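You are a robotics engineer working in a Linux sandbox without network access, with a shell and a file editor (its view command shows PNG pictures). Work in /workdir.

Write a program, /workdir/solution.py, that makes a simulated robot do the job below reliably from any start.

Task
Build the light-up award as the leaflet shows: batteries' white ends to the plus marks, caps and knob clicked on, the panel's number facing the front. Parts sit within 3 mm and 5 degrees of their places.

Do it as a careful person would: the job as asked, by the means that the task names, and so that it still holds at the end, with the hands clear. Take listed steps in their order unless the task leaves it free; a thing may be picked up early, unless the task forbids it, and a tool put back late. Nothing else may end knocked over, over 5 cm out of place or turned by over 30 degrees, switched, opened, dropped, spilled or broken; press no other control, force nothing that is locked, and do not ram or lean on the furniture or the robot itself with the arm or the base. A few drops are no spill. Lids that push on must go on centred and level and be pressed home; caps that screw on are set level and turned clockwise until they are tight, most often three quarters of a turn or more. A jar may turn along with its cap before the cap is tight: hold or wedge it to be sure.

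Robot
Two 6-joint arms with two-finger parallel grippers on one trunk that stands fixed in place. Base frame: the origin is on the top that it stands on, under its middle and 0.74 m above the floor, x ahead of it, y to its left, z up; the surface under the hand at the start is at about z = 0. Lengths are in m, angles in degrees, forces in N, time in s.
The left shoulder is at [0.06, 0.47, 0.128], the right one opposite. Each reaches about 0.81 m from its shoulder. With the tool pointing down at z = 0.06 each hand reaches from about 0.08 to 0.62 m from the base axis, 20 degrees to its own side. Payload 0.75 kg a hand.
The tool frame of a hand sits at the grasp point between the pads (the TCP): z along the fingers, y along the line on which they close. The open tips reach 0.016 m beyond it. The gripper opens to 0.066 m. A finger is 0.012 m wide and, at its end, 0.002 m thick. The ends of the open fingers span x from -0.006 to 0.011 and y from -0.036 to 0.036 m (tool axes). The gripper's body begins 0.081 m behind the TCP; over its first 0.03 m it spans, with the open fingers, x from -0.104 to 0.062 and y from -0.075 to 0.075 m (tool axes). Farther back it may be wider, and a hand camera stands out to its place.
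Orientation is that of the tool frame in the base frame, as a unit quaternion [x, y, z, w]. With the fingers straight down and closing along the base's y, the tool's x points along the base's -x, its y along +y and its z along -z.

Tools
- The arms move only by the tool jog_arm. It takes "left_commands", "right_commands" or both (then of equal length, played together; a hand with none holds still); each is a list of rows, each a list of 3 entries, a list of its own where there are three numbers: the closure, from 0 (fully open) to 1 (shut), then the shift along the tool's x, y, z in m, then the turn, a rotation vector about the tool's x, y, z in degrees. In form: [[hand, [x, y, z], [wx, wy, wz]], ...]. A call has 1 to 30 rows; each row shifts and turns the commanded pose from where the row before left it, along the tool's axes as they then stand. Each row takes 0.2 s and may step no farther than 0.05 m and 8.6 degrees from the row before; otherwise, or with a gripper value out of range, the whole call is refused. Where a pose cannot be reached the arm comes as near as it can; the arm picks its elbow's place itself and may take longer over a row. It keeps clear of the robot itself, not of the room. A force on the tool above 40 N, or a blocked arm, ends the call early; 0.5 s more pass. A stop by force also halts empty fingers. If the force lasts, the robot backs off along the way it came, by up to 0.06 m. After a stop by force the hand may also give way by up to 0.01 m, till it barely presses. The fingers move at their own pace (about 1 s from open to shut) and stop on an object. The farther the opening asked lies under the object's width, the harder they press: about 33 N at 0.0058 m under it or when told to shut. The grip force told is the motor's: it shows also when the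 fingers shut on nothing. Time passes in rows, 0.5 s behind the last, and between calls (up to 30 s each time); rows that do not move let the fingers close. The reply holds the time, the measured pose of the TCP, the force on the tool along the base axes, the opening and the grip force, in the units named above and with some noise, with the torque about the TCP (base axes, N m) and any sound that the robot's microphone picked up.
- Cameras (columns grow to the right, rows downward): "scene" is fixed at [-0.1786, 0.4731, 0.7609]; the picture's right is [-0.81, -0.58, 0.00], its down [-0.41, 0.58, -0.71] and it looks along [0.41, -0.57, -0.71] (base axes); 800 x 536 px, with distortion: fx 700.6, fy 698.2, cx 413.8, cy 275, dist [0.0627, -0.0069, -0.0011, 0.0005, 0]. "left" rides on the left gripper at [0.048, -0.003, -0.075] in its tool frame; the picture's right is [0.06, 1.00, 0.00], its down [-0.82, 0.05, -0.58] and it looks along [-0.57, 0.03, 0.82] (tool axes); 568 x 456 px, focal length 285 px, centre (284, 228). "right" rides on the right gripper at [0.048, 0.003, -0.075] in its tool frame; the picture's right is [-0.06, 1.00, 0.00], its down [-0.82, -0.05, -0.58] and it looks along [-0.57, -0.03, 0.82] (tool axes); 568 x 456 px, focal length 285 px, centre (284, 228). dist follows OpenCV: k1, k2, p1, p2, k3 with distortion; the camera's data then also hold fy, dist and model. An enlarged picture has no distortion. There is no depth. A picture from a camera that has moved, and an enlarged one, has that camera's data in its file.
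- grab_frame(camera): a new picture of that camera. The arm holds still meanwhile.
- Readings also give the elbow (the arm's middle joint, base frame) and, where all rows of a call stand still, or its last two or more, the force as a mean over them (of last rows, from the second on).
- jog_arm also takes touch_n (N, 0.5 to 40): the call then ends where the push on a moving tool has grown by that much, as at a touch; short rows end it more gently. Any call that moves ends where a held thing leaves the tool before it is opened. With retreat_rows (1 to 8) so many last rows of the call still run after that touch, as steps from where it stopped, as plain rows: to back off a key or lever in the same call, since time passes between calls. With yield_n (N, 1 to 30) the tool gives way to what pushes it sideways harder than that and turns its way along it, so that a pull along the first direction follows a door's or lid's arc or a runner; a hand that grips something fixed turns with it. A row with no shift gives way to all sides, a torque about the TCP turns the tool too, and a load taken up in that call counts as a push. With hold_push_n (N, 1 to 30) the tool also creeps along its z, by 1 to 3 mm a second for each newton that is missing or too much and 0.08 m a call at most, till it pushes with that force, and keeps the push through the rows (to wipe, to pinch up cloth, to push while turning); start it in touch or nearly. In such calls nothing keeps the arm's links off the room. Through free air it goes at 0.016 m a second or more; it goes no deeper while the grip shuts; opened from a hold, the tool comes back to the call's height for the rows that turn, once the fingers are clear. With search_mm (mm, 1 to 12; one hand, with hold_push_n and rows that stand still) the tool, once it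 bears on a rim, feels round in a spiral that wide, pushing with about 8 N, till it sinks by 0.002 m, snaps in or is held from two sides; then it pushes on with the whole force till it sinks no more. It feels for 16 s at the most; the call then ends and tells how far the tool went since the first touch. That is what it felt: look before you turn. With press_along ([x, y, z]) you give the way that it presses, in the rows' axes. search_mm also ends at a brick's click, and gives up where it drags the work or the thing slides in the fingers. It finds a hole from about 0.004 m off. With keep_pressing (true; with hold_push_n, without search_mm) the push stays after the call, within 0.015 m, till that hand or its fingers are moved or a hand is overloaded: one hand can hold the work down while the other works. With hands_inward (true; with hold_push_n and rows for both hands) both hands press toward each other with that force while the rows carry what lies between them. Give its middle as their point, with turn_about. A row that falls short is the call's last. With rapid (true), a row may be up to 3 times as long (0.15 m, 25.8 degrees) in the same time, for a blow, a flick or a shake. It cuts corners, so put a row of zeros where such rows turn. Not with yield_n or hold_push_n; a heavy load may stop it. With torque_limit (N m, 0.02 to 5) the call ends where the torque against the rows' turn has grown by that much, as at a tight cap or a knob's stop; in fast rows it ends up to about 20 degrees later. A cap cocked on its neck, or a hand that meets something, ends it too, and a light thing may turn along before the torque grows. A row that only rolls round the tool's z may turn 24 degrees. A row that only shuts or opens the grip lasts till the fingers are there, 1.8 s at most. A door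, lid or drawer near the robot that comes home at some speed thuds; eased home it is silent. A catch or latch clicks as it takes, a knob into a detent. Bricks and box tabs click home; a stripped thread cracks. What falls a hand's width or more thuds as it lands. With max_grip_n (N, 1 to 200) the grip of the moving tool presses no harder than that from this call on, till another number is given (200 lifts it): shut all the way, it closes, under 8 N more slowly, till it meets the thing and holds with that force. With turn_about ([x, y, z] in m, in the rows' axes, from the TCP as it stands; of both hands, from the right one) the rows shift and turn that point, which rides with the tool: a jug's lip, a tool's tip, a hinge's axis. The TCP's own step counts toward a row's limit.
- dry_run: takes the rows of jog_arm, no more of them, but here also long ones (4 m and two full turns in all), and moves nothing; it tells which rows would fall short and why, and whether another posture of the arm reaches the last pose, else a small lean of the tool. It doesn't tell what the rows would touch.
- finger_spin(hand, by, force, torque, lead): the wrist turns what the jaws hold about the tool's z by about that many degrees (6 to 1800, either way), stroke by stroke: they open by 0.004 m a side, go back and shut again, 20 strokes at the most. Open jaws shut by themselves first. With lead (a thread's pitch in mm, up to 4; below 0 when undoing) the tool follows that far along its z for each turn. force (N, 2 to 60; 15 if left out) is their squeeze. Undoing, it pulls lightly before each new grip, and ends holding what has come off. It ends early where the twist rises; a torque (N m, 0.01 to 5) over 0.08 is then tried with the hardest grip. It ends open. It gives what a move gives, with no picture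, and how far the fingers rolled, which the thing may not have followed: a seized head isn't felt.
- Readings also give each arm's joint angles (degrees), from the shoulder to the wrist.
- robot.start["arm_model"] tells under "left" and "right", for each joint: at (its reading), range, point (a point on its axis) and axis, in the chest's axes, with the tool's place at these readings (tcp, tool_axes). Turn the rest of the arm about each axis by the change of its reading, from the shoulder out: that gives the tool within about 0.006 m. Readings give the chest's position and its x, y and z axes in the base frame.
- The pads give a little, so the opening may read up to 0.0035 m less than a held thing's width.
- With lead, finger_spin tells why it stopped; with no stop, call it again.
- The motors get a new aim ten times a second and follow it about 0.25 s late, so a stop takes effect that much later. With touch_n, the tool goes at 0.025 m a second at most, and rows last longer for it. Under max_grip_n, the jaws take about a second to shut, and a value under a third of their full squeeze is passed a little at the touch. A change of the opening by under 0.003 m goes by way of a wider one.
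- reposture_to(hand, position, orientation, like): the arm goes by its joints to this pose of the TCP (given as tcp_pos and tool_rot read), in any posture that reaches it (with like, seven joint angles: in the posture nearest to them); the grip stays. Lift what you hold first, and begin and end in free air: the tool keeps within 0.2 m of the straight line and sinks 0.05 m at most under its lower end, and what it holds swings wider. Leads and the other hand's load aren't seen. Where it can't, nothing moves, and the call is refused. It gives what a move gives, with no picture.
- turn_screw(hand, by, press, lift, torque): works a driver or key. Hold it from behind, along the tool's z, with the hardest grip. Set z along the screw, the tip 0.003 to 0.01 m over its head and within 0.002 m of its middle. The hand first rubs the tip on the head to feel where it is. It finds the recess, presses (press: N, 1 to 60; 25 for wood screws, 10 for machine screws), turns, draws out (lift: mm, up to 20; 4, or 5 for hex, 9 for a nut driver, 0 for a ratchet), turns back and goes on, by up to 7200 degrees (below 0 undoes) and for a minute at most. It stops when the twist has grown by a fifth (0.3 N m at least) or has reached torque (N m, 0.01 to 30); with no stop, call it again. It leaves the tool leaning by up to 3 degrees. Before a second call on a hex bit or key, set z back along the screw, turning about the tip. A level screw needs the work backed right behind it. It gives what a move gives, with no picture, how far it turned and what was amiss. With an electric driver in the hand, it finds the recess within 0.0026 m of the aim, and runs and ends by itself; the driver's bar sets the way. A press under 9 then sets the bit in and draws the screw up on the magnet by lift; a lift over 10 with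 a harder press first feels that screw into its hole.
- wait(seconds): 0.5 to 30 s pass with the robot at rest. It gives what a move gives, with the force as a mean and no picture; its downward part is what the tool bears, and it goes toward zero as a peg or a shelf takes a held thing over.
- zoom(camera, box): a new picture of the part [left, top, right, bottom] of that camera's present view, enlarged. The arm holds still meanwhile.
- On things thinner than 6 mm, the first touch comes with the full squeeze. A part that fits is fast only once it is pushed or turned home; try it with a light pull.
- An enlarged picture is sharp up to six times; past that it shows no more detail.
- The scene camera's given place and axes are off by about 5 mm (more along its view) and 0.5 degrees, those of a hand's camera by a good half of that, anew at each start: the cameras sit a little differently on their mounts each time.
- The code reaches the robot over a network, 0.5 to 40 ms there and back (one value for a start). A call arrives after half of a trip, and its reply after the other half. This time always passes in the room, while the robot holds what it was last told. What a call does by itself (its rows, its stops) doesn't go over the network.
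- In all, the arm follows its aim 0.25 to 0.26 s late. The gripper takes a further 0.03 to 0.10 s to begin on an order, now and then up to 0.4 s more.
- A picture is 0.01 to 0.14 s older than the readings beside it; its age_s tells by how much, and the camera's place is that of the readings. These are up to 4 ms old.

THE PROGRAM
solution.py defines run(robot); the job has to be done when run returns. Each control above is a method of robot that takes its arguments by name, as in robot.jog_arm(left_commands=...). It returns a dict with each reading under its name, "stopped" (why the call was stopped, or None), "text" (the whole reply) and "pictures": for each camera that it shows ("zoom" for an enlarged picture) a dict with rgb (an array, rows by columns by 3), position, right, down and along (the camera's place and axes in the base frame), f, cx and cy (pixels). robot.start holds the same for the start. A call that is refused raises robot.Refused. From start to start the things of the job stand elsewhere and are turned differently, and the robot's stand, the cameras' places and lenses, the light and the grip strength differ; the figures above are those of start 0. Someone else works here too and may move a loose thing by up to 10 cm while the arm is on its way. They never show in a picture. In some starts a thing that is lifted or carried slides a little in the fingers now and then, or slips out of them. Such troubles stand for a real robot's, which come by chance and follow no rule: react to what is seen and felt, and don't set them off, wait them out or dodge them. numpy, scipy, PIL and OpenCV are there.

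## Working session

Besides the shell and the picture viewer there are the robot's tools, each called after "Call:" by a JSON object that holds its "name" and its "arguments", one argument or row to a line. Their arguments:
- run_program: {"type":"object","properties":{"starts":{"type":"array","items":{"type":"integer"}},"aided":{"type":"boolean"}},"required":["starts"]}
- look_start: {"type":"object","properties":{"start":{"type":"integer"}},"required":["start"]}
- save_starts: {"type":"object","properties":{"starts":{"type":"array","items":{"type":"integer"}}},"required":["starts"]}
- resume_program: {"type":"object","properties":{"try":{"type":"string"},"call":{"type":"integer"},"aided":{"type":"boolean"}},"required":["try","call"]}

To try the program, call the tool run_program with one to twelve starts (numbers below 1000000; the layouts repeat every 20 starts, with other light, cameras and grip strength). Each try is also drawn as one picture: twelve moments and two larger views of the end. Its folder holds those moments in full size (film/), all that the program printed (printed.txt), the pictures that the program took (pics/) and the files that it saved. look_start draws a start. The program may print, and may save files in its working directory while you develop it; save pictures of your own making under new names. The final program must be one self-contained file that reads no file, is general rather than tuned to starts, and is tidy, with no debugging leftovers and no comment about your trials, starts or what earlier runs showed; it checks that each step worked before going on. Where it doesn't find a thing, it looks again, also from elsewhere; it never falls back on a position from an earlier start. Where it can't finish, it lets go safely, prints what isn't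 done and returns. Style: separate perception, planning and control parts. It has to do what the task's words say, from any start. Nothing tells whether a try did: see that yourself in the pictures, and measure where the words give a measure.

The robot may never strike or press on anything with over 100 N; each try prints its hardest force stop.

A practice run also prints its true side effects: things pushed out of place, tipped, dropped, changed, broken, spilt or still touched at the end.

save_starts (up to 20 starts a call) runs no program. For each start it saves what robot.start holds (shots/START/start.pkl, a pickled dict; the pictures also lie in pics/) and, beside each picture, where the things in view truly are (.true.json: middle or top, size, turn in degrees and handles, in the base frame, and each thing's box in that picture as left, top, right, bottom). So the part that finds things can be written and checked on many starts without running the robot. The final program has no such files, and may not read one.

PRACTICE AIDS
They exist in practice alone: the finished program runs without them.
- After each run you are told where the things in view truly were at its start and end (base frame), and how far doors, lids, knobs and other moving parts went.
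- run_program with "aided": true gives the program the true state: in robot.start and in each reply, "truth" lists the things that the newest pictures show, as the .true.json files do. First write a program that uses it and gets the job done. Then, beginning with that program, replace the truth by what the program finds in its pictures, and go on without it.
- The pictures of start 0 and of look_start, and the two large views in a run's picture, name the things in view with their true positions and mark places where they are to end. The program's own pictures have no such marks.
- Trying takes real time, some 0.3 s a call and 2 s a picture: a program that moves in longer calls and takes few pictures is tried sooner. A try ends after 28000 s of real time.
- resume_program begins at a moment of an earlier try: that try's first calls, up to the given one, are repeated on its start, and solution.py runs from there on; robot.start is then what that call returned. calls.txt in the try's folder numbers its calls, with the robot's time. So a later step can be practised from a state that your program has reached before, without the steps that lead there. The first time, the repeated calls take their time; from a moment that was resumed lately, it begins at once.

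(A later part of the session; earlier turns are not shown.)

```bash
cd /workdir/dev; cat s20_fit.py s22_find.py s25_cal.py
```

```text
# ======================================================================================================================
# Perception: pictures, and fitting a shape's edges to them
# ======================================================================================================================

class View:
    """A picture without distortion, and the pose of its camera (x right, y down, z along the view)."""

    def __init__(self, rgb, camera, focal, centre, valid=None, riders=(), source='scene'):
        self.rgb, self.camera, self.focal, self.centre = rgb, camera, focal, np.asarray(centre, float)
        self.source = source
        self.size = np.array(rgb.shape[1::-1])
        self.valid = np.ones(rgb.shape[:2], bool) if valid is None else valid
        self.riders = list(riders)       # shapes that stand in the way, placed in the camera's frame
        self.tones = cv2.GaussianBlur(rgb.astype(np.float32) + 25, (0, 0), 0.7)

    @classmethod
    def of(cls, picture, camera=None):
        if camera is None:
            camera = camera_pose(picture)
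        rgb, centre = picture['rgb'], np.array([picture['cx'], picture['cy']]) - PIXEL_MIDDLE
        if picture.get('dist') is not None:
            lens = np.array([[picture['f'], 0, centre[0]], [0, picture.get('fy', picture['f']), centre[1]], [0, 0, 1]])
            square = lens.copy()
            square[1, 1] = picture['f']
            rgb = cv2.undistort(rgb, lens, np.asarray(picture['dist'], float), None, square)
        return cls(rgb, camera, picture['f'], centre)

    @property
    def eye(self):
        return self.camera[:3, 3]

    def add_riders(self, riders):
        self.riders = self.riders + riders
        covered = np.zeros(self.valid.shape, np.uint8)
        for shape, place in riders:
            for solid in shape.solids:
                points = solid.ahead_of(place, 3 * MM)
                if len(points) > 2:
                    pixels = np.clip(self.centre + self.focal * points[:, :2] / points[:, 2:], -2e4, 2e4)
                    cv2.fillConvexPoly(covered, cv2.convexHull(pixels.astype(np.int32)), 1)
        self.valid = self.valid & (cv2.dilate(covered, np.ones((5, 5), np.uint8)) == 0)

    def without(self, placed):
        """The same view with the placed shapes masked out."""
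        view = copy.copy(self)
        view.add_riders([(shape, inverse(self.camera) @ place) for shape, place in placed])
        return view

    def hidden(self, points, blockers=()):
        """Which points lie behind the riders or the given placed shapes."""
        hidden = np.zeros(len(points), bool)
        for shape, place in [(shape, self.camera @ place) for shape, place in self.riders] + list(blockers):
            local = inverse(place)
            eye, local_points = apply(local, self.eye), apply(local, points)
            for solid in shape.solids:
                hidden |= solid.hides(eye, local_points, 0.4 * MM)
        return hidden

    def project(self, points):
        local = apply(inverse(self.camera), points)
        return self.centre + self.focal * local[..., :2] / np.maximum(local[..., 2:], 1e-4)

    def rays(self, pixels):
        flat = (np.asarray(pixels, float) - self.centre) / self.focal
        return unit(np.concatenate([flat, np.ones_like(flat[..., :1])], axis=-1)) @ self.camera[:3, :3].T

    def on_level(self, pixels, height):
        rays = self.rays(pixels)
        return self.eye + rays * (height - self.eye[2]) / np.minimum(rays[..., 2:], -1e-3)

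    def frames(self, pixels, border=2):
        return ((pixels >= border) & (pixels <= self.size - 1 - border)).all(axis=-1)

    def shows(self, pixels, border=2):
        column, row = np.moveaxis(np.clip(pixels, 0, self.size - 1).round().astype(int), -1, 0)
        return self.frames(pixels, border) & self.valid[row, column]

    def pixel_size(self, point):
        return max((point - self.eye) @ self.camera[:3, 2], 1 * MM) / self.focal

    def coarser(self, point, pixel_size):
        """The picture scaled down until a pixel covers about that much at a point."""
        factor = round(pixel_size / self.pixel_size(point))
        if factor < 2:
            return self
        columns, rows = self.size // factor
        rgb = cv2.resize(self.rgb[:rows * factor, :columns * factor], (columns, rows), interpolation=cv2.INTER_AREA)
        return View(rgb, self.camera, self.focal / factor, (self.centre + 0.5) / factor - 0.5,
                    self.valid[::factor, ::factor][:rows, :columns], self.riders, self.source)

    def sample(self, pixels, image=None):
        pixels = np.asarray(pixels, np.float32)
        grid = pixels.reshape(-1, pixels.shape[-2], 2)
        found = cv2.remap(self.tones if image is None else image, grid, None, cv2.INTER_LINEAR,
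                          borderMode=cv2.BORDER_REPLICATE)
        return found.reshape(pixels.shape[:-1] + (-1,))

    def aimed_at(self, point, pixel_size, half):
        """The picture as a camera at the same place would take it, looking straight at a point."""
        ray = point - self.eye
        camera = pose(self.eye, turn_onto(self.camera[:3, 2], ray) @ self.camera[:3, :3])
        focal = np.linalg.norm(ray) / pixel_size
        grid = np.moveaxis(np.mgrid[-half:half + 1, -half:half + 1][::-1], 0, -1) / focal
        pixels = self.project(apply(camera, np.concatenate([grid, np.ones_like(grid[..., :1])], axis=-1)))
        shrink = self.focal / focal
        source = cv2.GaussianBlur(self.rgb, (0, 0), 0.4 * shrink) if shrink > 1.5 else self.rgb
        return View(self.sample(pixels, source), camera, focal, (half, half), self.shows(pixels, 1))


PIXEL_MIDDLE = 0.5


def camera_pose(picture):
    axes = np.c_[picture['right'], picture['down'], picture['along']]
    return pose(picture['position'], Rotation.from_matrix(axes).as_matrix())


class EdgeSamples:
    """Points on the edges of a placed shape that a view should show, with their pixels and image normals."""

    def __init__(self, view, shape, place, blockers=(), apart=0.0):
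        edges = shape.seen_edges(apply(inverse(place), view.eye))
        edges = edges[view.frames(view.project(apply(place, edges[:, :3])), 3)]
        edges = edges[~view.hidden(apply(place, edges[:, :3]), blockers)]
        pixels = view.project(apply(place, edges[:, :3]))
        along = view.project(apply(place, edges[:, :3] + 0.1 * MM * edges[:, 3:6])) - pixels
        keep = np.unique((pixels / apart).round(), axis=0, return_index=True)[1] if apart else slice(None)
        self.points, self.pixels, self.weights = edges[keep, :3], pixels[keep], edges[keep, 13]
        self.along = unit(along[keep])
        self.across = self.along[:, ::-1] * [1, -1]

    def find_edges(self, view, reach):
        """For each point: how far across the edge the picture's best edge lies (pixels), and its contrast."""
        offsets = np.arange(-reach - 2, reach + 3)
        profile = sum(view.sample((self.pixels + side * self.along)[:, None] + offsets[:, None] * self.across[:, None])
                      for side in (-1.5, 0, 1.5)) / 3
        slope = np.linalg.norm(profile[:, 2:] - profile[:, :-2], axis=2)
        before, middle, after = slope[:, :-2], slope[:, 1:-1], slope[:, 2:]
        contrast = middle / profile[:, 2:-2].mean(axis=2)
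        peaks = (middle >= before) & (middle > after) & (contrast > FAINT_EDGE)
        merit = peaks * np.sqrt(np.minimum(contrast, 0.6)) * np.exp(-(offsets[2:-2] / reach) ** 2)
        best = np.arange(len(merit)), merit.argmax(axis=1)
        fine = (before[best] - after[best]) / np.minimum(2 * (before[best] - 2 * middle[best] + after[best]), -1e-6)
        return offsets[2:-2][best[1]] + np.clip(fine, -0.5, 0.5), contrast[best] * peaks[best]


FAINT_EDGE = 0.06


class Fit:
    """A fitted pose, the share of the shape's edges that were found there, and how well they pin the pose down."""

    def __init__(self, place, support, count, information):
        self.place, self.support, self.count, self.information = place, support, count, information

    def spread(self):
        return np.sqrt(np.diag(np.linalg.inv(self.information)))


def looseness(shift, tilt):
    """The information matrix of a guess that is good to so many metres and radians, along its own axes."""
    return np.diag(1 / np.r_[np.broadcast_to(shift, 3), np.broadcast_to(tilt, 3)] ** 2)


def edge_rates(view, samples, place):
    """How many pixels each sample moves across its edge for a unit step of the shape, in its own axes."""
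    to_camera = inverse(view.camera) @ place
    local = apply(to_camera, samples.points)
    depthward = -(samples.across * local[:, :2]).sum(axis=1) / local[:, 2]
    by_shift = (np.c_[samples.across, depthward] * view.focal / local[:, 2:]) @ to_camera[:3, :3]
    return np.c_[by_shift, np.cross(samples.points, by_shift)]


def fit_shape(views, shape, start, belief, trust, blockers=(), reaches=(6, 4, 3, 2, 2)):
    """Moves a shape from its start until its edges lie on those of the views, held softly to a believed pose."""
    place, information, found, expected = start, trust, 0.0, 0.0
    for reach in reaches:
        rates, misses, weights, expected = [np.zeros((0, 6))], [[]], [[]], 0.0
        for view in views:
            samples = EdgeSamples(view, shape, place, blockers)
            if len(samples.points):
                miss, contrast = samples.find_edges(view, reach)
                rates.append(edge_rates(view, samples, place))
                misses.append(miss)
                weights.append(samples.weights * np.minimum(contrast / (3 * FAINT_EDGE), 1))
                expected += samples.weights.sum()
        rates, misses, weights = np.vstack(rates), np.concatenate(misses), np.concatenate(weights)
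        to_belief, step = step_between(place, belief), np.zeros(6)
        for _ in range(4):
            robust = weights / (1 + ((misses - rates @ step) / (0.4 * reach)) ** 2) ** 2
            scaled = rates * (robust / (0.5 + 0.25 * reach) ** 2)[:, None]
            information = trust + scaled.T @ rates
            step = np.linalg.solve(information, trust @ to_belief + scaled.T @ misses)
        place = stepped(place, step)
        found = weights[np.abs(misses - rates @ step) < 1.2].sum()
    return Fit(place, found / max(expected, 1.0), expected, information)


def search_shape(view, shape, guesses, reach, pixel_size, blockers=(), keep=3):
    """Slides each guessed pose over the picture, up to a reach in metres; gives the best poses with their scores."""
    corners = apply(guesses[0], shape.corners())
    middle = corners.mean(axis=0)
    slide = int(reach / pixel_size)
    half = slide + int(1.15 * np.linalg.norm(corners - middle, axis=1).max() / pixel_size) + 4
    crop = view.aimed_at(middle, pixel_size, half)
    slopes = [cv2.Sobel(np.log(crop.tones), -1, *order, scale=0.25) for order in ((1, 0), (0, 1))]
    total = np.sqrt((slopes[0] ** 2 + slopes[1] ** 2).sum(axis=2)) + 1e-6
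    usable = cv2.erode(crop.valid.astype(np.uint8), np.ones((5, 5), np.uint8)) > 0
    answers = []
    for angle in np.arange(8) * math.pi / 8:
        slope = np.linalg.norm(slopes[0] * math.cos(angle) + slopes[1] * math.sin(angle), axis=2)
        answer = cv2.GaussianBlur((slope / total) ** 8 * total ** 2 / (total ** 2 + 0.15 ** 2), (0, 0), 0.9)
        answers.append(np.pad(np.where(usable, answer, 0.1).astype(np.float32), slide))
    results = []
    for guess in guesses:
        samples = EdgeSamples(crop, shape, guess, blockers, apart=2.0)
        bins = (np.arctan2(samples.across[:, 1], samples.across[:, 0]) * 8 / math.pi).round().astype(int) % 8
        score = np.zeros((2 * slide + 1,) * 2, np.float32)
        for (column, row), index in zip(samples.pixels.round().astype(int), bins):
            score += answers[index][row:row + 2 * slide + 1, column:column + 2 * slide + 1]
        score /= max(len(bins), 10)
        for _ in range(2):
            row, column = np.unravel_index(score.argmax(), score.shape)
            swing = turn_onto(crop.camera[:3, 2], crop.rays(crop.centre + [column - slide, row - slide]))
            results.append((float(score[row, column]), pose(view.eye, swing) @ pose(-view.eye) @ guess, guess))
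            cv2.circle(score, (int(column), int(row)), 4, 0, -1)
    return sorted(results, key=lambda result: -result[0])[:keep]


def match_shape(view, shape, guesses, reach, trust, blockers=(), tries=3):
    """Finds a shape near one of the guessed poses: by sliding, then by a coarse fit, then by a fine one."""
    middle = apply(guesses[0], shape.corners().mean(axis=0))
    pixel_size = max(0.4 * shape.spacing * MM, view.pixel_size(middle))
    coarse = view.coarser(middle, pixel_size)
    fits = []
    for _, start, guess in search_shape(view, shape, guesses, reach, pixel_size, blockers, tries):
        fits.append((fit_shape([coarse], shape, start, guess, trust, blockers, reaches=(6, 4, 3, 2, 2)), guess))
    fit, guess = max(fits, key=lambda pair: pair[0].support)
    if coarse is view:
        return fit
    fine = fit_shape([view.coarser(middle, pixel_size / 3)], shape, fit.place, guess, trust, blockers, (5, 3, 3))
    return Fit(fine.place, fit.support, fit.count, fine.information)


# ======================================================================================================================
# Perception: finding things by their paints, and confirming them by their edges
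# ======================================================================================================================

CELL = 2 * MM
TABLE_AREA = (np.array([0.02, -0.72]), np.array([0.78, 0.72]))


def ramp(values, low, high):
    return np.clip((values - low) / (high - low), 0, 1)


def log_colours(tones):
    """Redness, yellowness and lightness, on scales on which the exposure and the colour cast only add a constant."""
    logs = np.log(tones - 15)
    return np.stack([logs[..., 0] - logs[..., 1], logs[..., 1] - logs[..., 2], logs.mean(axis=-1)], axis=-1)


def colour_cast(views):
    """The redness and yellowness that a camera gives to grey things."""
    colours = np.vstack([log_colours(view.tones[::6, ::6][view.valid[::6, ::6]]) for view in views])
    colours = colours[(colours[:, 2] > math.log(80)) & (colours[:, 2] < math.log(200)), :2]
    cast = np.percentile(colours, 15, axis=0)
    for width in (0.1, 0.06, 0.04):
        cast = np.median(colours[np.linalg.norm(colours - cast, axis=1) < width], axis=0)
    return cast


def paint_share(paint, colours):
    """How much each colour, taken against the board's grey, looks like a paint."""
    red, yellow, light = np.moveaxis(colours, -1, 0)
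    grey = 1 - ramp(np.hypot(red, yellow), 0.07, 0.15)
    return {'teal': lambda: ramp(-red, 0.06, 0.2),
            'brass': lambda: ramp(yellow, 0.38, 0.52),
            'pine': lambda: ramp(yellow, 0.2, 0.26) * (1 - ramp(yellow, 0.45, 0.55)),
            'walnut': lambda: ramp(red - yellow, 0.0, 0.07) * ramp(red, 0.1, 0.18),
            'white': lambda: grey * ramp(light, 0.12, 0.36),
            'paper': lambda: (1 - ramp(np.hypot(red, yellow), 0.1, 0.18)) * ramp(light, 0.1, 0.3),
            'dark': lambda: grey * ramp(-light, 0.12, 0.5)}[paint]()


def stencil(outline, yaw, half):
    """Weights whose sum over a chart is high where an outline is filled and its surroundings are not."""
    inside = np.zeros((2 * half + 1,) * 2, np.uint8)
    corners = outline @ rot_z(yaw)[:2, :2].T * MM / CELL + half
    cv2.fillConvexPoly(inside, (corners[:, ::-1] * 16).round().astype(np.int32), 1, shift=4)
    apart = cv2.distanceTransform(1 - inside, cv2.DIST_L2, 3)
    around = (apart > 2) & (apart < 6)
    return (inside / inside.sum() - 1.2 * around / around.sum()).astype(np.float32)


def upright_trust(place, shift, tilt):
    """Like looseness, but with the doubts given along the room's axes."""
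    axes = np.kron(np.eye(2), place[:3, :3])
    return axes.T @ looseness(shift, tilt) @ axes


def board_lightness(view, cast):
    """How light the board would look in a view."""
    pixels = np.argwhere(view.valid[::8, ::8])[:, ::-1] * 8
    flat = view.on_level(pixels, BOARD_TOP)[:, :2]
    on_table = ((flat > TABLE_AREA[0]) & (flat < TABLE_AREA[1])).all(axis=1)
    colours = log_colours(view.tones[pixels[:, 1], pixels[:, 0]])[on_table if on_table.any() else slice(None)]
    return np.percentile(colours[:, 2] - 0.15 * ramp(colours[:, 1] - cast[1], 0.05, 0.15), 45)


class Chart:
    """Some views of the table, laid together as a map of colours in which things are sought."""

    HEIGHT = 11 * MM
    LEAST_PAINT, LEAST_SUPPORT = 0.12, 0.55

    def __init__(self, bench, views, area=TABLE_AREA):
        self.views, self.screens = views, bench.screens()
        low, high = np.maximum(area[0], TABLE_AREA[0]), np.minimum(area[1], TABLE_AREA[1])
        flat = np.moveaxis(np.mgrid[low[0]:high[0]:CELL, low[1]:high[1]:CELL], 0, -1)
        self.ground = np.dstack([flat, bench.ground(flat)])
        self.layers, self.weights = [], np.full(flat.shape[:2], 1e-3)
        points = self.ground + Z_AXIS * self.HEIGHT
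        for view in views:
            view = view.coarser(points.mean(axis=(0, 1)), CELL / 2).without(self.screens)
            pixels, cast = view.project(points), bench.casts[view.source]
            shown = view.shows(pixels)
            if shown.any():
                colours = log_colours(view.sample(pixels)[shown]) - np.r_[cast, board_lightness(view, cast)]
                weight = unit(points[shown] - view.eye)[:, 2] ** 4
                self.layers.append((shown, weight, colours.astype(np.float32)))
                self.weights[shown] += weight

    def paint(self, name):
        total = np.zeros_like(self.weights)
        for shown, weight, colours in self.layers:
            total[shown] += weight * paint_share(name, colours)
        return (total / self.weights).astype(np.float32)

    def spots(self, kind):
        """The places where the paints look most like the kind: (score, frame on the ground), best first."""
        paints = [self.paint(name) for name, _ in kind.patches]
        extent = max(np.linalg.norm(outline, axis=1).max() for _, outline in kind.patches) * MM
        best, yaws = np.full(self.weights.shape, -1, np.float32), np.zeros(self.weights.shape)
        for yaw in kind.yaws:
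            scores = [np.maximum(cv2.filter2D(paint, -1, stencil(outline, yaw, int(extent / CELL) + 7),
                                              borderType=cv2.BORDER_CONSTANT), 0)
                      for paint, (_, outline) in zip(paints, kind.patches)]
            score = scores[0] * (0.5 + 0.5 * scores[-1] if len(scores) > 1 else 1)
            yaws[score > best] = yaw
            best = np.maximum(best, score)
        while best.max() > self.LEAST_PAINT:
            index = np.unravel_index(best.argmax(), best.shape)
            yield float(best[index]), pose(self.ground[index], rot_z(yaws[index]))
            apart = np.linalg.norm(self.ground[..., :2] - self.ground[index][:2], axis=2)
            best[apart < max(0.6 * extent, 0.014)] = -1

    def best_views(self, kind, place, count):
        """The views that show most of a placed thing, and show it largest."""
        points = apply(place, kind.shape.edges[::5, :3])

        def merit(view):
            shown = view.shows(view.project(points)) & ~view.hidden(points, self.screens)
            ray = place[:3, 3] - view.eye
            return shown.mean() ** 3 * view.focal * -unit(ray)[2] / np.linalg.norm(ray)

        merits = np.array([merit(view) for view in self.views])
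        return [self.views[index] for index in np.argsort(-merits)[:count] if merits[index] > 0]

    def confirm(self, kind, spot):
        """The best fit of the kind's edges near a spot."""
        yaws = (0, -4 * DEG, 4 * DEG) if len(kind.yaws) > 1 else (0,)
        guesses = [spot @ pose(rotation=rot_z(yaw)) @ rest for rest in kind.rests for yaw in yaws]
        trust = upright_trust(guesses[0], [0.02, 0.02, 0.004], np.array([2, 2, 10]) * DEG)
        fits = [match_shape(view, kind.shape, guesses, 0.008 + 0.1 * kind.radius, trust, self.screens)
                for view in self.best_views(kind, guesses[0], 2)]
        return max(fits, key=lambda fit: fit.support * fit.count, default=None)

    def find(self, kind, taken=()):
        """The fit of the likeliest thing of a kind that is at none of the taken places, or None."""
        best, best_merit = None, 0.0
        free = ((score, spot) for score, spot in self.spots(kind)
                if all(np.linalg.norm(spot[:2, 3] - place[:2, 3]) > 0.013 for place in taken))
        for score, spot in itertools.islice(free, 5):
            if score <= best_merit:
                break
            fit = self.confirm(kind, spot)
            if fit and fit.support > self.LEAST_SUPPORT and score * fit.support ** 2 > best_merit:
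                best, best_merit = fit, score * fit.support ** 2
        return best


# ======================================================================================================================
# Perception: calibrating the arms on the base
# ======================================================================================================================

class HandView(View):
    """A picture of a hand's camera, with the joint readings from which its pose follows."""

    def __init__(self, picture, arm, reading, opening):
        super().__init__(picture['rgb'], None, picture['f'], np.array([picture['cx'], picture['cy']]) - PIXEL_MIDDLE,
                         source=arm.side)
        self.arm, self.reading, self.opening = arm, reading, opening
        self.repose()

    def repose(self):
        self.tool = self.arm.tool(self.reading + self.arm.offsets)
        self.camera = self.tool @ self.arm.mount
        self.riders, self.valid = [], np.ones_like(self.valid)
        self.add_riders(fingers_at(inverse(self.arm.mount), self.opening))


def whitener(information, shift, tilt):
    """Scales a pose error to standard deviations, given a fit's information and a floor of doubt."""
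    return np.linalg.cholesky(np.linalg.inv(np.linalg.inv(information) + np.linalg.inv(looseness(shift, tilt)))).T


def sight_fingers(views):
    """The camera's pose on the tool as the open fingers show it, and the whitener of its error."""
    both = Shape()
    both.edges = np.vstack([finger.edges + np.r_[place[:3, 3], np.zeros(11)]
                            for finger, place in fingers_at(np.eye(4), views[0].opening)])
    mount = views[0].arm.mount
    plain = [View(view.rgb, mount, view.focal, view.centre) for view in views]
    starts = [pose(np.array([x, y, 0]) * MM) for x in (-4, 0, 4) for y in (-4, 0, 4)]
    trust = looseness(4 * MM, 0.4 * DEG)
    best = max((fit_shape(plain[::2], both, start, np.eye(4), trust, reaches=(12, 8, 6, 4, 3)) for start in starts),
               key=lambda fit: fit.support)
    fit = fit_shape(plain, both, best.place, np.eye(4), trust, reaches=(3, 2, 2))
    return inverse(fit.place) @ mount, whitener(fit.information, 0.4 * MM, 0.3 * DEG)


class Calibration:
    """Solves for both arms' joint offsets and camera mounts, and for the base's place, from sightings of the base."""

    DOUBT = np.r_[[2 * DEG] * 6, [3 * MM] * 3, [0.3 * DEG] * 3]
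    BASE_DOUBT = np.array([0.05, 0.05, 10 * DEG])

    def __init__(self, arms, base):
        self.arms, self.given_mounts = arms, [arm.mount.copy() for arm in arms]
        self.first_guess = pose([*base[:2, 3], BOARD_TOP], rot_z(heading(base[:3, 0])))
        self.base = self.first_guess
        self.sightings, self.fingers = [], {}
        self.unknowns = np.zeros(27)

    def sight(self, view, guess):
        """Adds a view, if it shows the base near a guessed pose."""
        if view.shows(view.project(apply(guess, BASE.edges[:, :3]))).mean() < 0.45:
            return
        ray = unit(guess[:3, 3] - view.eye)
        guesses = [pose(guess[:3, 3] + ray * depth, turn(ray * roll * DEG) @ guess[:3, :3])
                   for roll in (0, -3, 3, -6, 6) for depth in (0, -0.012, 0.012)]
        fit = match_shape(view, BASE, guesses, 0.04, looseness(0.03, 6 * DEG))
        if fit.support > 0.72 and fit.count > 300:
            self.sightings.append((self.arms.index(view.arm), view.reading, inverse(view.camera) @ fit.place,
                                   whitener(fit.information, 0.4 * MM, 0.08 * DEG)))

    def unpack(self, unknowns):
        x, y, yaw = unknowns[24:] * self.BASE_DOUBT
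        values = unknowns[:24].reshape(2, 12) * self.DOUBT
        mounts = [stepped(np.eye(4), value[6:]) @ given for value, given in zip(values, self.given_mounts)]
        return values[:, :6], mounts, self.first_guess @ pose([x, y, 0], rot_z(yaw))

    def errors(self, unknowns):
        offsets, mounts, base = self.unpack(unknowns)
        errors = [unknowns]
        for index, reading, seen, scale in self.sightings:
            camera = self.arms[index].tool(reading + offsets[index]) @ mounts[index]
            errors.append(scale @ step_between(camera @ seen, base))
        for arm, (mount, scale) in self.fingers.items():
            errors.append(scale @ step_between(np.eye(4), mount @ inverse(mounts[self.arms.index(arm)])))
        return np.concatenate(errors)

    def solve(self):
        for loss in ('linear', 'cauchy'):
            self.unknowns = least_squares(self.errors, self.unknowns, loss=loss, f_scale=3, max_nfev=6).x
        offsets, mounts, self.base = self.unpack(self.unknowns)
        for arm, offset, mount in zip(self.arms, offsets, mounts):
            arm.offsets, arm.mount = offset, mount
```

```bash
cd /workdir; ls runs/014_start103 | head -30; grep -v '^\[[0-9]*\]     [lr] ' runs/014_start103/log.txt | cut -c1-150 | sed -n '1,140p'
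```

```text
calls.txt
film
film.png
fits
hist.pkl
log.txt
pics
printed.txt
snap_115.pkl
snap_154.pkl
snap_213.pkl
snap_264.pkl
snap_339.pkl
snap_379.pkl
snap_417.pkl
snap_75.pkl
solution.py
[75] INSTALL LED bar [18.  0.  6.] cpu 1
[75] PICK LED bar left tilt 0 cost 0.4 [370.35  62.76  13.21]
[78]   fit#1 bar sup 0.98 n 244 d [ 0.5  0.6  2.3 -0.6 -0.5 -0.3] sd [0.25 0.12 0.21]
[80]   aimed True [ 0.27  0.01  0.45 -0.04 -0.07 -0.01]
[84]   fit#2 bar sup 0.92 n 234 d [ 0.   0.3  0.3 -0.3 -1.3 -0.1] sd [0.2  0.14 0.19]
[84]   hold [-8.41 -0.03 17.88] up [ 0.45 -1.35]
[86]   fit#3 bar sup 0.95 n 234 d [ 0.   0.1  0.1  0.1 -0.4 -0. ] sd [0.19 0.14 0.19]
[86]   hold [-8.32  0.02 17.8 ] up [ 0.32 -1.74]
[87] NEWKEY taken 
[87]   fit#4 base sup 0.85 n 380 d [ 0.8  0.1  1.1  0.3  0.6 -0.1] sd [0.06 0.06 0.09]
[87]   REL [19.43 -0.75 36.47] [-0.1 -1.3  0.2]
[89]   aimed True [-0.5   0.38  1.   -0.17 -0.13  0.24]
[92]   fit#5 bar sup 0.97 n 234 d [-0.   0.  -0.   0.   0.1  0. ] sd [0.19 0.14 0.18]
[92]   hold [-8.31 -0.01 17.8 ] up [ 0.31 -1.69]
[93]   fit#6 base sup 0.82 n 341 d [ 0.3 -0.3 -0.1 -0.1  0.1  0. ] sd [0.06 0.05 0.06]
[93]   REL [20.33 -1.29 15.79] [-0.2 -0.2 -0.2]
[99]   aimed True [ 0.19 -0.02  0.16  0.    0.42 -0.13]
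[100]   aimed True [ 0.18  0.1   0.16  0.    0.42 -0.13]
[115]   fit#7 base sup 0.88 n 471 d [ 0.4 -0.4  0.1  0.  -0.  -0.1] sd [0.06 0.06 0.09]
[115]   fit#8 bar sup 1.00 n 240 d [ 0.9  0.2  0.3  0.5 -0.7 -0.1] sd [0.39 0.23 0.4 ]
[115] CHECK [-0.91 -0.23  0.29 -0.5   0.73 -0.06]
[115] INSTALL battery [-18.    27.5   17.25] cpu 2
[115] PICK battery left tilt 0 cost 0.2 [138.92 -49.57  23.91]
[118]   fit#9 battery sup 0.94 n 145 d [ 0.1 -1.2 -0.2 -0.1  0.9 -0.5] sd [0.03 0.07 0.21]
[120]   aimed True [-0.68 -0.2  -1.55 -0.64  0.23 -0.14]
[125]   fit#10 battery sup 0.95 n 113 d [-0.1 -0.5  0.2 -0.1  0.   0.7] sd [0.03 0.05 0.12]
[125]   hold [ 4.5  -0.51 11.75] up [-0.27  0.12]
[127]   fit#11 battery sup 0.96 n 112 d [ 0.1  0.   0.1 -0.  -0.2 -0.3] sd [0.03 0.05 0.12]
[127]   hold [ 4.54 -0.4  11.61] up [-0.25 -0.1 ]
[128]   fit#12 base sup 0.87 n 421 d [ 1.3 -1.1  1.   0.1  0.3 -0.1] sd [0.07 0.06 0.09]
[128]   REL [-17.18  27.43  53.74] [-0.3 -0.6 -0.1]
[130]   aimed True [-0.48 -0.14  1.04 -0.36 -0.22 -0.01]
[134]   fit#13 battery sup 0.97 n 113 d [-0.   0.   0.   0.1 -0.1 -0. ] sd [0.03 0.05 0.12]
[134]   hold [ 4.57 -0.42 11.57] up [-0.37 -0.21]
[135]   fit#14 base sup 0.89 n 400 d [ 0.1 -0.3 -0.1  0.   0.2 -0. ] sd [0.06 0.05 0.07]
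[135]   REL [-15.24  26.38  31.87] [-0.4 -0.7  0.1]
[140]   aimed True [-0.16 -0.06  0.24 -0.1   0.52  0.05]
[141]   aimed True [-0.02 -0.17  0.31 -0.14  0.45  0.04]
[149] NEWKEY heard snap
[149] SOUND snap
[154]   fit#15 base sup 0.87 n 623 d [ 0.1 -0.2 -0.   0.  -0.   0.2] sd [0.05 0.05 0.08]
[154]   fit#16 battery sup 0.95 n 130 d [ 0.6  0.2  0.4  1.6  0.3 -0.5] sd [0.06 0.19 0.49]
[154] CHECK [ 0.59  0.17  0.36  1.59  0.33 -0.53]
[154] INSTALL battery [-18.   -27.5   17.25] cpu 3
[154] PICK battery left tilt 0 cost 0.3 [180.38 256.26  23.2 ]
[158]   fit#17 battery sup 0.89 n 145 d [-1.8 -1.   0.9  0.6 -0.3 -0.5] sd [0.03 0.05 0.19]
[161]   aimed True [-0.57  0.46  0.95 -0.09 -0.3   0.  ]
[165]   fit#18 battery sup 0.89 n 115 d [ 0.6  0.3 -0.   0.3 -0.1  0.2] sd [0.03 0.06 0.13]
[165]   hold [ 2.39 -0.47 12.08] up [ 0.27 -0.02]
[168]   fit#19 battery sup 0.97 n 114 d [ 0.1  0.2  0.3  0.4 -0.  -0. ] sd [0.03 0.05 0.12]
[168]   hold [ 2.59 -0.42 11.79] up [-0.09 -0.07]
[169]   fit#20 base sup 0.84 n 274 d [ 1.7 -1.4  1.2  0.2  0.3  0. ] sd [0.05 0.08 0.11]
[169]   REL [-17.52 -24.64  45.91] [ 1.  -0.5 -0.2]
[172]   aimed True [ 0.6   0.45  0.32  0.32  0.02 -0.38]
[177]   fit#21 battery sup 0.96 n 114 d [-0.   0.   0.  -0.1 -0.1 -0. ] sd [0.03 0.06 0.12]
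[177]   hold [ 2.6  -0.44 11.76] up [-0.03 -0.12]
[178]   fit#22 base sup 0.88 n 262 d [ 0.1 -0.1 -0.4 -0.   0.  -0.1] sd [0.04 0.07 0.09]
[178]   REL [-17.97 -28.71  32.14] [-1.  -0.5  0.5]
[184]   aimed False [ 0.1   1.33 -5.14  0.79  0.33 -0.12]
[185]   aimed False [-0.05  1.6  -5.76  0.74  0.32 -0.12]
[191]   aimed False [ 0.12  1.48 -5.71  0.6   0.42 -0.03]
[192]   aimed False [ 0.21  1.5  -5.52  0.6   0.41 -0.02]
[198]   aimed False [-0.58 -0.01 -4.32  0.45  0.26 -0.02]
[199]   aimed False [-0.49  0.02 -4.12  0.46  0.26 -0.01]
[208] SOUND snap
[213]   fit#23 base sup 0.80 n 344 d [-0.3 -0.1  0.5  0.   0.1  0.1] sd [0.05 0.07 0.11]
[213]   fit#24 battery sup 0.94 n 132 d [ 0.6  0.2  0.7 -1.3  0.  -0.2] sd [0.05 0.2  0.51]
[213] CHECK [ 0.6   0.24  0.75 -1.33  0.03 -0.24]
[213] INSTALL cover [ 0.  0. 28.] cpu 4
[219]   fit#25 base sup 0.81 n 660 d [ 0.6 -0.3  1.3 -0.   0.2 -0.1] sd [0.06 0.07 0.13]
[219] PICK cover right tilt 0 cost 0.2 [ 341.1  -319.46   21.8 ]
[223]   fit#26 cover sup 0.92 n 360 d [ 0.3 -0.1  0.6  0.1 -0.  -0. ] sd [0.04 0.25 0.13]
[225]   aimed True [ 0.66  0.69 -0.74  0.28 -0.54 -0.01]
[230]   fit#27 cover sup 0.92 n 297 d [ 0.2 -0.   0.1  0.1 -0.2  0. ] sd [0.03 0.37 0.1 ]
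[230]   hold [  1.91 -18.09  26.93] up [0.82 0.04]
[233]   fit#28 cover sup 0.92 n 299 d [-0.1 -0.1 -0.  -0.   0.  -0. ] sd [0.03 0.35 0.1 ]
[233]   hold [  1.82 -18.16  26.94] up [0.83 0.08]
[236]   aimed True [-0.44  0.06  0.8  -0.21 -0.2  -0.11]
[241]   fit#29 cover sup 0.93 n 298 d [ 0. -0.  0.  0. -0.  0.] sd [0.03 0.35 0.1 ]
[241]   hold [  1.78 -18.15  26.93] up [0.82 0.08]
[244]   aimed True [ 0.    0.12 -4.81 -0.46 -0.12  0.19]
[245]   aimed True [-0.17 -0.17 -4.92 -0.53 -0.12  0.21]
[264]   fit#30 cover sup 0.96 n 339 d [ 1.3  1.7 -0.3 -0.2  0.1  0. ] sd [0.05 0.13 0.14]
[264]   fit#31 cover sup 0.96 n 346 d [-0.  0. -0. -0.  0. -0.] sd [0.05 0.13 0.14]
[264] CHECK [-0.    0.01 -0.   -0.01  0.01 -0.01]
[264] INSTALL cap [18. 81. 36.] cpu 6
[264] PICK cap right tilt 10 cost 0.6 [ 195.83 -242.86   13.97]
[268]   fit#32 cap sup 0.83 n 130 d [ 0.3  2.2  1.8  0.4  0.1 -0.3] sd [0.05 0.06 0.22]
[270]   aimed True [ 0.15  0.8  -1.84  0.61 -0.32  0.2 ]
[275]   fit#33 cap sup 0.90 n 95 d [ 0.1  0.  -0.3 -0.1  0.1  0. ] sd [0.06 0.07 0.21]
[275]   hold [ 2.13 -0.08 20.89] up [10.14 -0.08]
[278]   fit#34 cap sup 0.93 n 102 d [ 0.1 -0.   0.3 -0.2 -0.3  0.1] sd [0.07 0.07 0.2 ]
[278]   hold [ 2.16  0.01 20.59] up [10.35 -0.34]
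[279]   fit#35 cover sup 0.96 n 389 d [ 2.3  0.8  1.1 -0.2  0.2 -0.1] sd [0.08 0.08 0.15]
[279]   REL [14.72 79.65 66.22] [-0.3 -0.5  0.3]
[280]   fit#36 pin0 sup 0.88 n 25 d [-1.   1.4 -0.  -0.  -0.   0. ] sd [0.03 0.05 0.15]
[284]   aimed False [-0.74  0.04 -3.48 -0.05  0.27  0.07]
[291]   fit#37 cap sup 0.97 n 103 d [-0.1 -0.1 -0.2 -0.3  0.2  0. ] sd [0.07 0.08 0.22]
[291]   hold [ 2.04 -0.06 20.73] up [10.64 -0.12]
[297]   aimed False [-0.62 -1.28 -0.8   0.03  0.11  0.19]
[298]   aimed False [-0.53 -1.3  -0.5   0.02  0.12  0.09]
[302]   aimed True [ 0.06 -0.24 -0.04  0.33 -0.51  2.36]
[303]   aimed True [ 0.11 -0.1  -0.04  0.36 -0.58  2.37]
[307]   fit#38 cap sup 0.82 n 104 d [-0.  -0.9  0.5 -6.6  0.3 -0. ] sd [0.12 0.09 0.23]
[307]   hold [ 1.21 -0.03 20.03] up [17.05 -0.18]
[309]   fit#39 cap sup 0.89 n 103 d [-0.1 -0.2 -0.  -1.3  0.4  0.1] sd [0.07 0.05 0.19]
[309]   hold [ 1.01 -0.11 19.99] up [18.27  0.16]
[310]   fit#40 cover sup 0.94 n 359 d [-0.1 -0.  -0.1  0.  -0.1  0. ] sd [0.08 0.06 0.15]
[310]   REL [17.53 80.36 59.34] [-2.1  0.7 -0.3]
[311]   fit#41 pin0 sup 0.00 n 0 d [ 0.  0.  0.  0. -0. -0.] sd [1.   1.   0.15]
[313]   aimed True [-0.04  0.47 -0.75  0.05 -0.09 -0.03]
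[316]   fit#42 cap sup 0.92 n 103 d [-0.   0.  -0.   0.1  0.1  0.1] sd [0.07 0.05 0.2 ]
[316]   hold [ 1.01 -0.15 20.02] up [18.22  0.31]
[322]   aimed True [ 0.3  -0.2  -6.45 -0.55 -0.06 -0.39]
[323]   aimed True [ 0.18 -0.17 -7.85 -0.43 -0.1  -0.43]
[335] SOUND snap
[339]   fit#43 cover sup 0.96 n 439 d [-0.   0.3 -0.1 -0.   0.1 -0. ] sd [0.06 0.06 0.15]
[339]   fit#44 cap sup 0.85 n 130 d [-1.  -1.  -2.1 -0.6 -0.1  0.1] sd [0.15 0.12 0.73]
[339] CHECK [ 0.97  1.01 -2.1   0.57  0.1   0.07]
[339] INSTALL cap [ 18. -81.  36.] cpu 8
[339] PICK cap right tilt 0 cost 0.4 [179.03 -92.32  12.68]
[342]   fit#45 cap sup 0.87 n 130 d [-0.3  1.1  3.1  0.4  0.2  1.9] sd [0.04 0.07 0.21]
[344]   aimed True [-0.16 -0.14 -3.57  0.46  0.01  0.1 ]
[349]   fit#46 cap sup 0.95 n 91 d [ 0.   0.7 -0.   0.2  0.2 -0.1] sd [0.06 0.1  0.19]
[349]   hold [ 2.56 -0.07 20.68] up [ 0.51 -0.17]
[351]   fit#47 cap sup 0.94 n 92 d [-0.   0.   0.  -0.   0.1 -0. ] sd [0.07 0.11 0.19]
[351]   hold [ 2.55 -0.05 20.68] up [ 0.52 -0.22]
[352]   fit#48 cover sup 0.83 n 332 d [ 1.9  1.2  0.7 -0.   0.3 -0.1] sd [0.1  0.09 0.18]
[352]   REL [ 15.68 -81.17  70.82] [ 0.2 -0.2 15. ]
[353]   fit#49 pin1 sup 0.77 n 65 d [-0.9 -0.5 -0.   0.   0.  -0. ] sd [0.03 0.06 0.15]
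[355]   aimed True [-0.54  0.66  2.14 -0.08 -0.13 -0.02]
[358]   fit#50 cap sup 0.89 n 91 d [ 0.  -0.   0.1  0.1 -0.1 -0.1] sd [0.06 0.11 0.19]
[358]   hold [ 2.58 -0.08 20.62] up [ 0.58 -0.09]
[364]   aimed False [  0.23  -0.84  -0.61  -0.46  -0.11 -17.83]
[365]   aimed False [  0.03  -0.75  -0.51  -0.46  -0.1  -17.82]
[366]   aimed True [-0.27  0.09 -0.22 -0.4   0.06 -1.98]
[367]   aimed True [-0.28  0.   -0.13 -0.42  0.05 -1.74]
[374] SOUND snap
[379]   fit#51 cover sup 0.83 n 398 d [-0.1 -0.  -0.1 -0.  -0.   0. ] sd [0.08 0.09 0.17]
[379]   fit#52 cap sup 0.91 n 130 d [-0.9 -0.4 -1.  -0.7  0.2  0.5] sd [0.12 0.27 0.61]
```

View /workdir/start0/pics/000_scene.png

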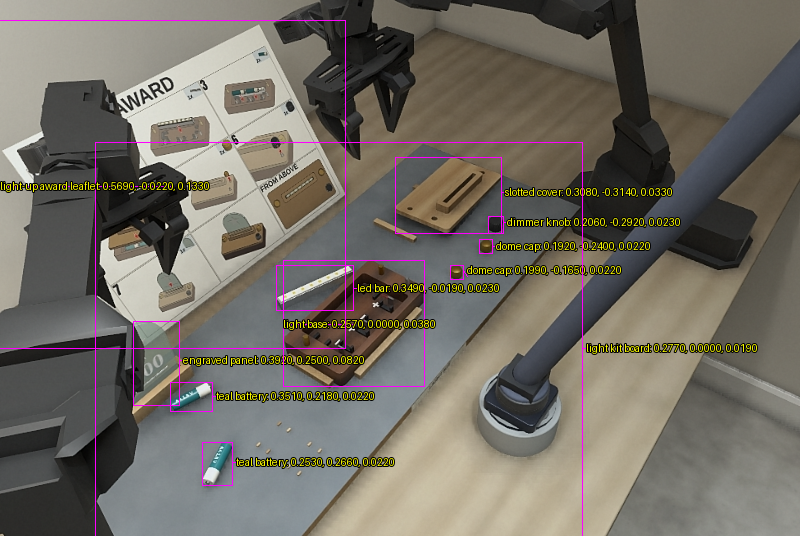

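```bash
cd /workdir; awk -F'[][]' '$2>=286 && $2<=339' runs/014_start103/log.txt | cut -c1-130; echo; awk -F'[][]' '$2>=417 && $2<=470' runs/014_start103/log.txt | cut -c1-130
```

```text
[286]     r sink_to [282.2  76.6  90.5] b -5.7 w 17.5 part [17.8 83.8 54.9]
[287]     r sink_to [282.4  76.9  90.3] b -1.0 w 17.5 part [18.  84.1 54.8]
[288]     r sink_to [282.3  76.6  88. ] b -1.3 w 17.5 part [17.9 83.8 52.4]
[289]     r sink_to [282.1  76.1  85.1] b -1.7 w 17.5 part [17.7 83.2 49.5]
[290]     r sink_to [282.1  75.8  84.1] b -0.2 w 17.5 part [17.7 82.8 48.6]
[291]   fit#37 cap sup 0.97 n 103 d [-0.1 -0.1 -0.2 -0.3  0.2  0. ] sd [0.07 0.08 0.22]
[291]   hold [ 2.04 -0.06 20.73] up [10.64 -0.12]
[292]     r aim [280.9  75.3  81.2] b -6.7 w 17.5 part [16.3 82.1 45.5]
[293]     r aim [282.1  75.8  81.5] b -5.1 w 17.5 part [17.7 82.6 45.8]
[294]     r aim [281.   76.8  80.8] b -3.8 w 17.5 part [16.4 83.7 45. ]
[295]     r aim [281.1  75.6  80.4] b -1.7 w 17.5 part [16.5 82.4 44.6]
[296]     r aim [281.6  74.3  80.7] b -6.5 w 17.5 part [17.1 81.  44.9]
[297]     r aim [282.1  76.8  80.5] b -0.2 w 17.5 part [17.6 83.7 44.8]
[297]   aimed False [-0.62 -1.28 -0.8   0.03  0.11  0.19]
[298]     r relax [282.   76.8  80.3] b -2.7 w 17.5 part [17.5 83.7 44.5]
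[298]   aimed False [-0.53 -1.3  -0.5   0.02  0.12  0.09]
[299]     r aim [281.   74.9  79.8] b -5.4 w 17.5 part [16.4 81.6 44. ]
[300]     r aim [281.1  75.1  79.9] b -4.6 w 17.5 part [16.6 81.7 44.1]
[301]     r aim [282.   77.2  79.7] b -0.0 w 17.5 part [17.6 84.1 44. ]
[302]     r aim [281.4  75.8  79.8] b -3.1 w 17.5 part [16.9 82.6 44. ]
[302]   aimed True [ 0.06 -0.24 -0.04  0.33 -0.51  2.36]
[303]     r relax [281.4  75.7  79.8] b -4.0 w 17.5 part [16.9 82.5 44. ]
[303]   aimed True [ 0.11 -0.1  -0.04  0.36 -0.58  2.37]
[304]     r sink_to [281.4  75.8  79.8] b -4.4 w 17.5 part [16.9 82.5 44. ]
[305]     r sink_to [281.4  75.8  79.8] b 0.1 w 17.5 part [16.9 82.5 44. ]
[306]     r sink_to [281.5  76.7  78.8] b 7.4 w 17.5 part [17.  83.6 43.1]
[307]   fit#38 cap sup 0.82 n 104 d [-0.  -0.9  0.5 -6.6  0.3 -0. ] sd [0.12 0.09 0.23]
[307]   hold [ 1.21 -0.03 20.03] up [17.05 -0.18]
[308]     r follow [281.9  73.4  94.1] b -1.7 w 17.5 part [17.2 81.2 59.4]
[309]   fit#39 cap sup 0.89 n 103 d [-0.1 -0.2 -0.  -1.3  0.4  0.1] sd [0.07 0.05 0.19]
[309]   hold [ 1.01 -0.11 19.99] up [18.27  0.16]
[310]   fit#40 cover sup 0.94 n 359 d [-0.1 -0.  -0.1  0.  -0.1  0. ] sd [0.08 0.06 0.15]
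[310]   REL [17.53 80.36 59.34] [-2.1  0.7 -0.3]
[311]   fit#41 pin0 sup 0.00 n 0 d [ 0.  0.  0.  0. -0. -0.] sd [1.   1.   0.15]
[312]     r follow [282.5  73.   81.2] b -1.9 w 17.5 part [18.1 81.2 46.7]
[313]     r aim [282.7  72.7  88. ] b -2.0 w 17.5 part [18.4 81.4 53.8]
[313]   aimed True [-0.04  0.47 -0.75  0.05 -0.09 -0.03]
[314]     r sink_to [282.1  71.6  84.7] b -1.0 w 17.5 part [17.9 80.2 50.4]
[315]     r sink_to [282.4  71.6  83.1] b -0.7 w 17.5 part [18.2 80.3 48.8]
[316]   fit#42 cap sup 0.92 n 103 d [-0.   0.  -0.   0.1  0.1  0.1] sd [0.07 0.05 0.2 ]
[316]   hold [ 1.01 -0.15 20.02] up [18.22  0.31]
[317]     r aim [282.5  71.7  83.1] b -5.3 w 17.5 part [18.3 80.4 48.8]
[318]     r aim [282.2  72.   83.5] b -4.4 w 17.5 part [17.9 80.7 49.1]
[319]     r aim [282.3  72.2  84.1] b -4.4 w 17.5 part [18.  80.9 49.8]
[320]     r aim [282.9  74.8  85.7] b -2.1 w 17.5 part [18.6 83.7 51.5]
[321]     r aim [283.3  72.6  84.9] b -4.0 w 17.5 part [19.1 81.4 50.6]
[322]     r aim [282.3  73.   84.7] b -2.3 w 17.5 part [18.  81.8 50.5]
[322]   aimed True [ 0.3  -0.2  -6.45 -0.55 -0.06 -0.39]
[323]     r relax [282.4  73.1  86.1] b -5.2 w 17.5 part [18.1 81.9 51.9]
[323]   aimed True [ 0.18 -0.17 -7.85 -0.43 -0.1  -0.43]
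[324]     r sink_to [283.1  73.9  85.6] b -0.2 w 17.5 part [18.8 82.8 51.3]
[325]     r sink_to [282.4  73.5  84.3] b -4.6 w 17.5 part [18.1 82.3 50. ]
[326]     r sink_to [281.4  73.6  80.3] b -4.4 w 17.5 part [17.  82.2 46. ]
[327]     r sink_to [281.3  73.6  78.1] b -3.1 w 17.5 part [16.9 82.2 43.7]
[328]     r sink_to [281.4  73.6  78. ] b -0.2 w 17.5 part [17.  82.2 43.7]
[329]     r sink_to [281.4  73.5  77.8] b -0.3 w 17.5 part [17.  82.1 43.5]
[330]     r sink_to [281.5  73.4  77.6] b 1.6 w 17.5 part [17.1 82.  43.3]
[331]     r sink_to [281.6  73.3  77.3] b 3.9 w 17.5 part [17.3 81.9 43. ]
[332]     r sink_to [281.3  73.1  72. ] b -0.1 w 17.5 part [16.8 81.5 37.5]
[333]     r push_down [281.3  73.3  72. ] b 0.5 w 17.5 part [16.8 81.7 37.5]
[334]     r push_down [281.5  73.5  71.7] b 6.5 w 17.5 part [17.  81.9 37.3]
[335] SOUND snap
[335]     r push_down [281.4  73.4  69.9] b 11.0 w 17.5 part [16.9 81.9 35.5]
[336]     r ease_off [281.4  73.4  69.9] b 3.8 w 17.5 part [16.9 81.9 35.5]
[337]     r open_to [281.5  73.3  69.9] b -3.4 w 26.5
[338]     r follow [282.2  72.9 105.1] b -6.9 w 26.5
[339]   fit#43 cover sup 0.96 n 439 d [-0.   0.3 -0.1 -0.   0.1 -0. ] sd [0.06 0.06 0.15]
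[339]   fit#44 cap sup 0.85 n 130 d [-1.  -1.  -2.1 -0.6 -0.1  0.1] sd [0.15 0.12 0.73]
[339] CHECK [ 0.97  1.01 -2.1   0.57  0.1   0.07]
[339] INSTALL cap [ 18. -81.  36.] cpu 8
[339] PICK cap right tilt 0 cost 0.4 [179.03 -92.32  12.68]

[417]   fit#59 cover sup 0.93 n 151 d [-0.  -0.3 -0.7 -0.2  0.4  0.1] sd [0.18 0.1  0.58]
[417]   fit#60 knob sup 0.93 n 140 d [-0.6 -1.   2.3 -0.5 -0.1  0.2] sd [0.14 0.23 0.48]
[417] CHECK [ 0.98 -0.58  2.3   0.08 -0.5   0.24]
[417] INSTALL panel [18.  0. 22.] cpu 10
[419]     r follow [ 266.9 -472.5  280.5] b -8.8 w 30.2
[419] PICK panel left tilt 0 cost 0.1 [397.98 248.29  15.49]
[420]     l open_to [265.6 472.2 282.5] b -9.0 w 20.5
[421]     l follow [399.1 257.8 170.8] b -1.3 w 20.5
[422]   fit#61 stand sup 0.94 n 207 d [-2.3  0.2 -0.6  0.1  0.3 -0.2] sd [0.46 0.19 0.47]
[423]     l follow [396.7 258.1 151.8] b -0.7 w 20.5
[424]     l follow [396.8 256.8 135.4] b -0.6 w 20.5
[424]   aimed True [-0.43  0.16 -0.99 -0.07 -0.58  0.07]
[425]     l sink_to [396.5 256.8 132.7] b -2.0 w 20.5
[426]     l sink_to [396.6 256.8 131.9] b -0.9 w 20.5
[427]     l shut [396.3 256.8 130.6] b -1.5 w 5.4
[428]     l follow [395.4 257.2 168. ] b -10.1 w 5.4 part [130.9 251.1  37.3]
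[429]   fit#62 panel sup 0.85 n 126 d [ 0.9  2.  -0.2 -0.4 -0.7  0.1] sd [0.36 0.22 0.86]
[429]   hold [ -6.64   0.94 115.89] up [ 0.42 -0.75]
[430]     l follow [280.6   4.  201.8] b -7.7 w 5.4 part [18.2  1.1 70.8]
[431]   fit#63 panel sup 0.91 n 127 d [ 1.1  0.3  0.7  1.2 -0.4  0.2] sd [0.29 0.38 0.69]
[431]   hold [ -6.37   2.   115.2 ] up [-0.76 -1.12]
[432]   fit#64 cover sup 0.87 n 161 d [ 2.5  1.1  0.3 -0.2  0.2 -0.1] sd [0.08 0.22 0.4 ]
[432]   REL [18.23 -0.35 71.05] [ 2.  -0.8  0.6]
[433]     l follow [283.5   6.8 182.8] b -1.4 w 5.4 part [18.4  1.2 52.4]
[434]     l aim [282.9   8.7 190. ] b -2.0 w 5.4 part [17.9 -1.3 59.9]
[434]   aimed True [ 0.51  0.38 -0.92  0.28 -0.33  0.14]
[435]     l sink_to [282.9   8.7 190.2] b -4.0 w 5.4 part [17.9 -1.5 60.1]
[436]     l sink_to [283.4   8.6 188.2] b -4.1 w 5.4 part [18.3 -1.1 58.1]
[437]     l sink_to [283.4   8.1 183.5] b -4.7 w 5.4 part [17.8 -0.5 53.3]
[438]   fit#65 panel sup 0.93 n 127 d [-1.2  1.7  0.1  1.7  0.6  0. ] sd [0.28 0.42 0.54]
[438]   hold [ -4.71   0.82 115.09] up [-2.44 -0.55]
[439]   fit#66 cover sup 0.83 n 162 d [ 0.  -0.1 -0.1  0.   0.2 -0. ] sd [0.08 0.23 0.37]
[439]   REL [18.1   0.66 53.58] [ 1.2  0.4 -0.1]
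[440]     l aim [282.4   7.6 183.5] b -4.1 w 5.4 part [15.5  0.7 53.5]
[441]     l aim [283.8   5.8 183. ] b -1.6 w 5.4 part [17.3 -2.1 53.1]
[442]     l aim [285.4   9.  182.8] b -4.2 w 5.4 part [18.3  2.2 52.9]
[443]     l aim [284.3   7.1 183. ] b -4.8 w 5.4 part [17.4 -0.3 53. ]
[444]     l aim [284.3   7.  182.9] b -4.3 w 5.4 part [17.5 -0.5 53. ]
[445]     l aim [284.5   7.  182.9] b -3.9 w 5.4 part [17.8 -0.5 53. ]
[445]   aimed False [ 0.32  0.19 -3.03 -1.09 -0.54 -0.03]
[446]     l relax [284.7   6.7 183. ] b -6.5 w 5.4 part [17.9 -0.8 53.1]
[446]   aimed False [ 0.2   0.53 -3.06 -1.05 -0.55 -0.04]
[447]     l aim [285.7   7.2 183.2] b -6.1 w 5.4 part [19.1 -0.5 53.4]
[448]     l aim [285.6   7.2 183.2] b -2.6 w 5.4 part [19.  -0.5 53.4]
[449]     l aim [285.3   7.8 183. ] b -7.2 w 5.4 part [18.4  0.6 53. ]
[450]     l aim [284.3   6.8 183. ] b -3.7 w 5.4 part [17.5 -0.7 53. ]
[451]     l aim [285.1   6.3 183.1] b -4.1 w 5.4 part [18.6 -1.5 53.2]
[452]     l aim [285.6   6.7 183. ] b -4.3 w 5.4 part [18.9 -1.  53.1]
[452]   aimed False [-0.8   0.66 -3.06 -0.98 -0.52 -0.22]
[453]     l relax [285.6   6.7 183. ] b -4.9 w 5.4 part [18.9 -1.  53.1]
[453]   aimed False [-0.8   0.66 -3.06 -0.98 -0.52 -0.22]
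[454]     l aim [285.5   6.8 182.7] b -1.8 w 5.4 part [18.8 -0.8 52.8]
[455]     l aim [283.8   7.4 182.5] b -4.9 w 5.4 part [16.9  0.4 52.6]
[456]     l aim [284.1   6.6 183.2] b -3.3 w 5.4 part [17.5 -0.8 53.3]
[457]     l aim [284.5   6.6 183.1] b -2.3 w 5.4 part [17.9 -0.9 53.2]
[458]     l aim [285.4   7.5 183.5] b -7.9 w 5.4 part [18.6  0.3 53.6]
[459]     l aim [285.5   7.5 183.7] b -7.1 w 5.4 part [18.7  0.4 53.8]
[459]   aimed False [-0.54 -0.77 -3.8  -1.34 -0.61 -0.2 ]
[460]     l relax [285.5   7.5 183.7] b -4.1 w 5.4 part [18.7  0.4 53.8]
[460]   aimed False [-0.54 -0.77 -3.8  -1.34 -0.61 -0.2 ]
[461]     l sink_to [285.4   7.4 181.4] b -0.8 w 5.4 part [18.6  0.3 51.5]
[462]     l sink_to [285.4   7.7 179.3] b -5.4 w 5.4 part [18.5  1.3 49.4]
[463]     l sink_to [285.5   7.6 179.2] b 0.9 w 5.4 part [18.5  1.1 49.2]
[464]     l sink_to [285.5   7.6 179.2] b -3.0 w 5.4 part [18.6  1.  49.2]
[465]     l sink_to [285.6   7.5 179.2] b -1.4 w 5.4 part [18.6  1.  49.3]
[466]     l sink_to [285.5   7.5 179.1] b 1.2 w 5.4 part [18.5  0.9 49.2]
[467]     l sink_to [285.8   7.4 179. ] b 3.0 w 5.4 part [18.7  0.8 49.1]
[468]     l sink_to [285.8   7.4 178.9] b 2.0 w 5.4 part [18.7  0.8 49. ]
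[469]     l sink_to [285.9   7.4 178.9] b 3.2 w 5.4 part [18.8  0.8 49. ]
[470]     l sink_to [286.1   7.2 178.8] b 4.7 w 5.4 part [19.   0.6 48.9]
```

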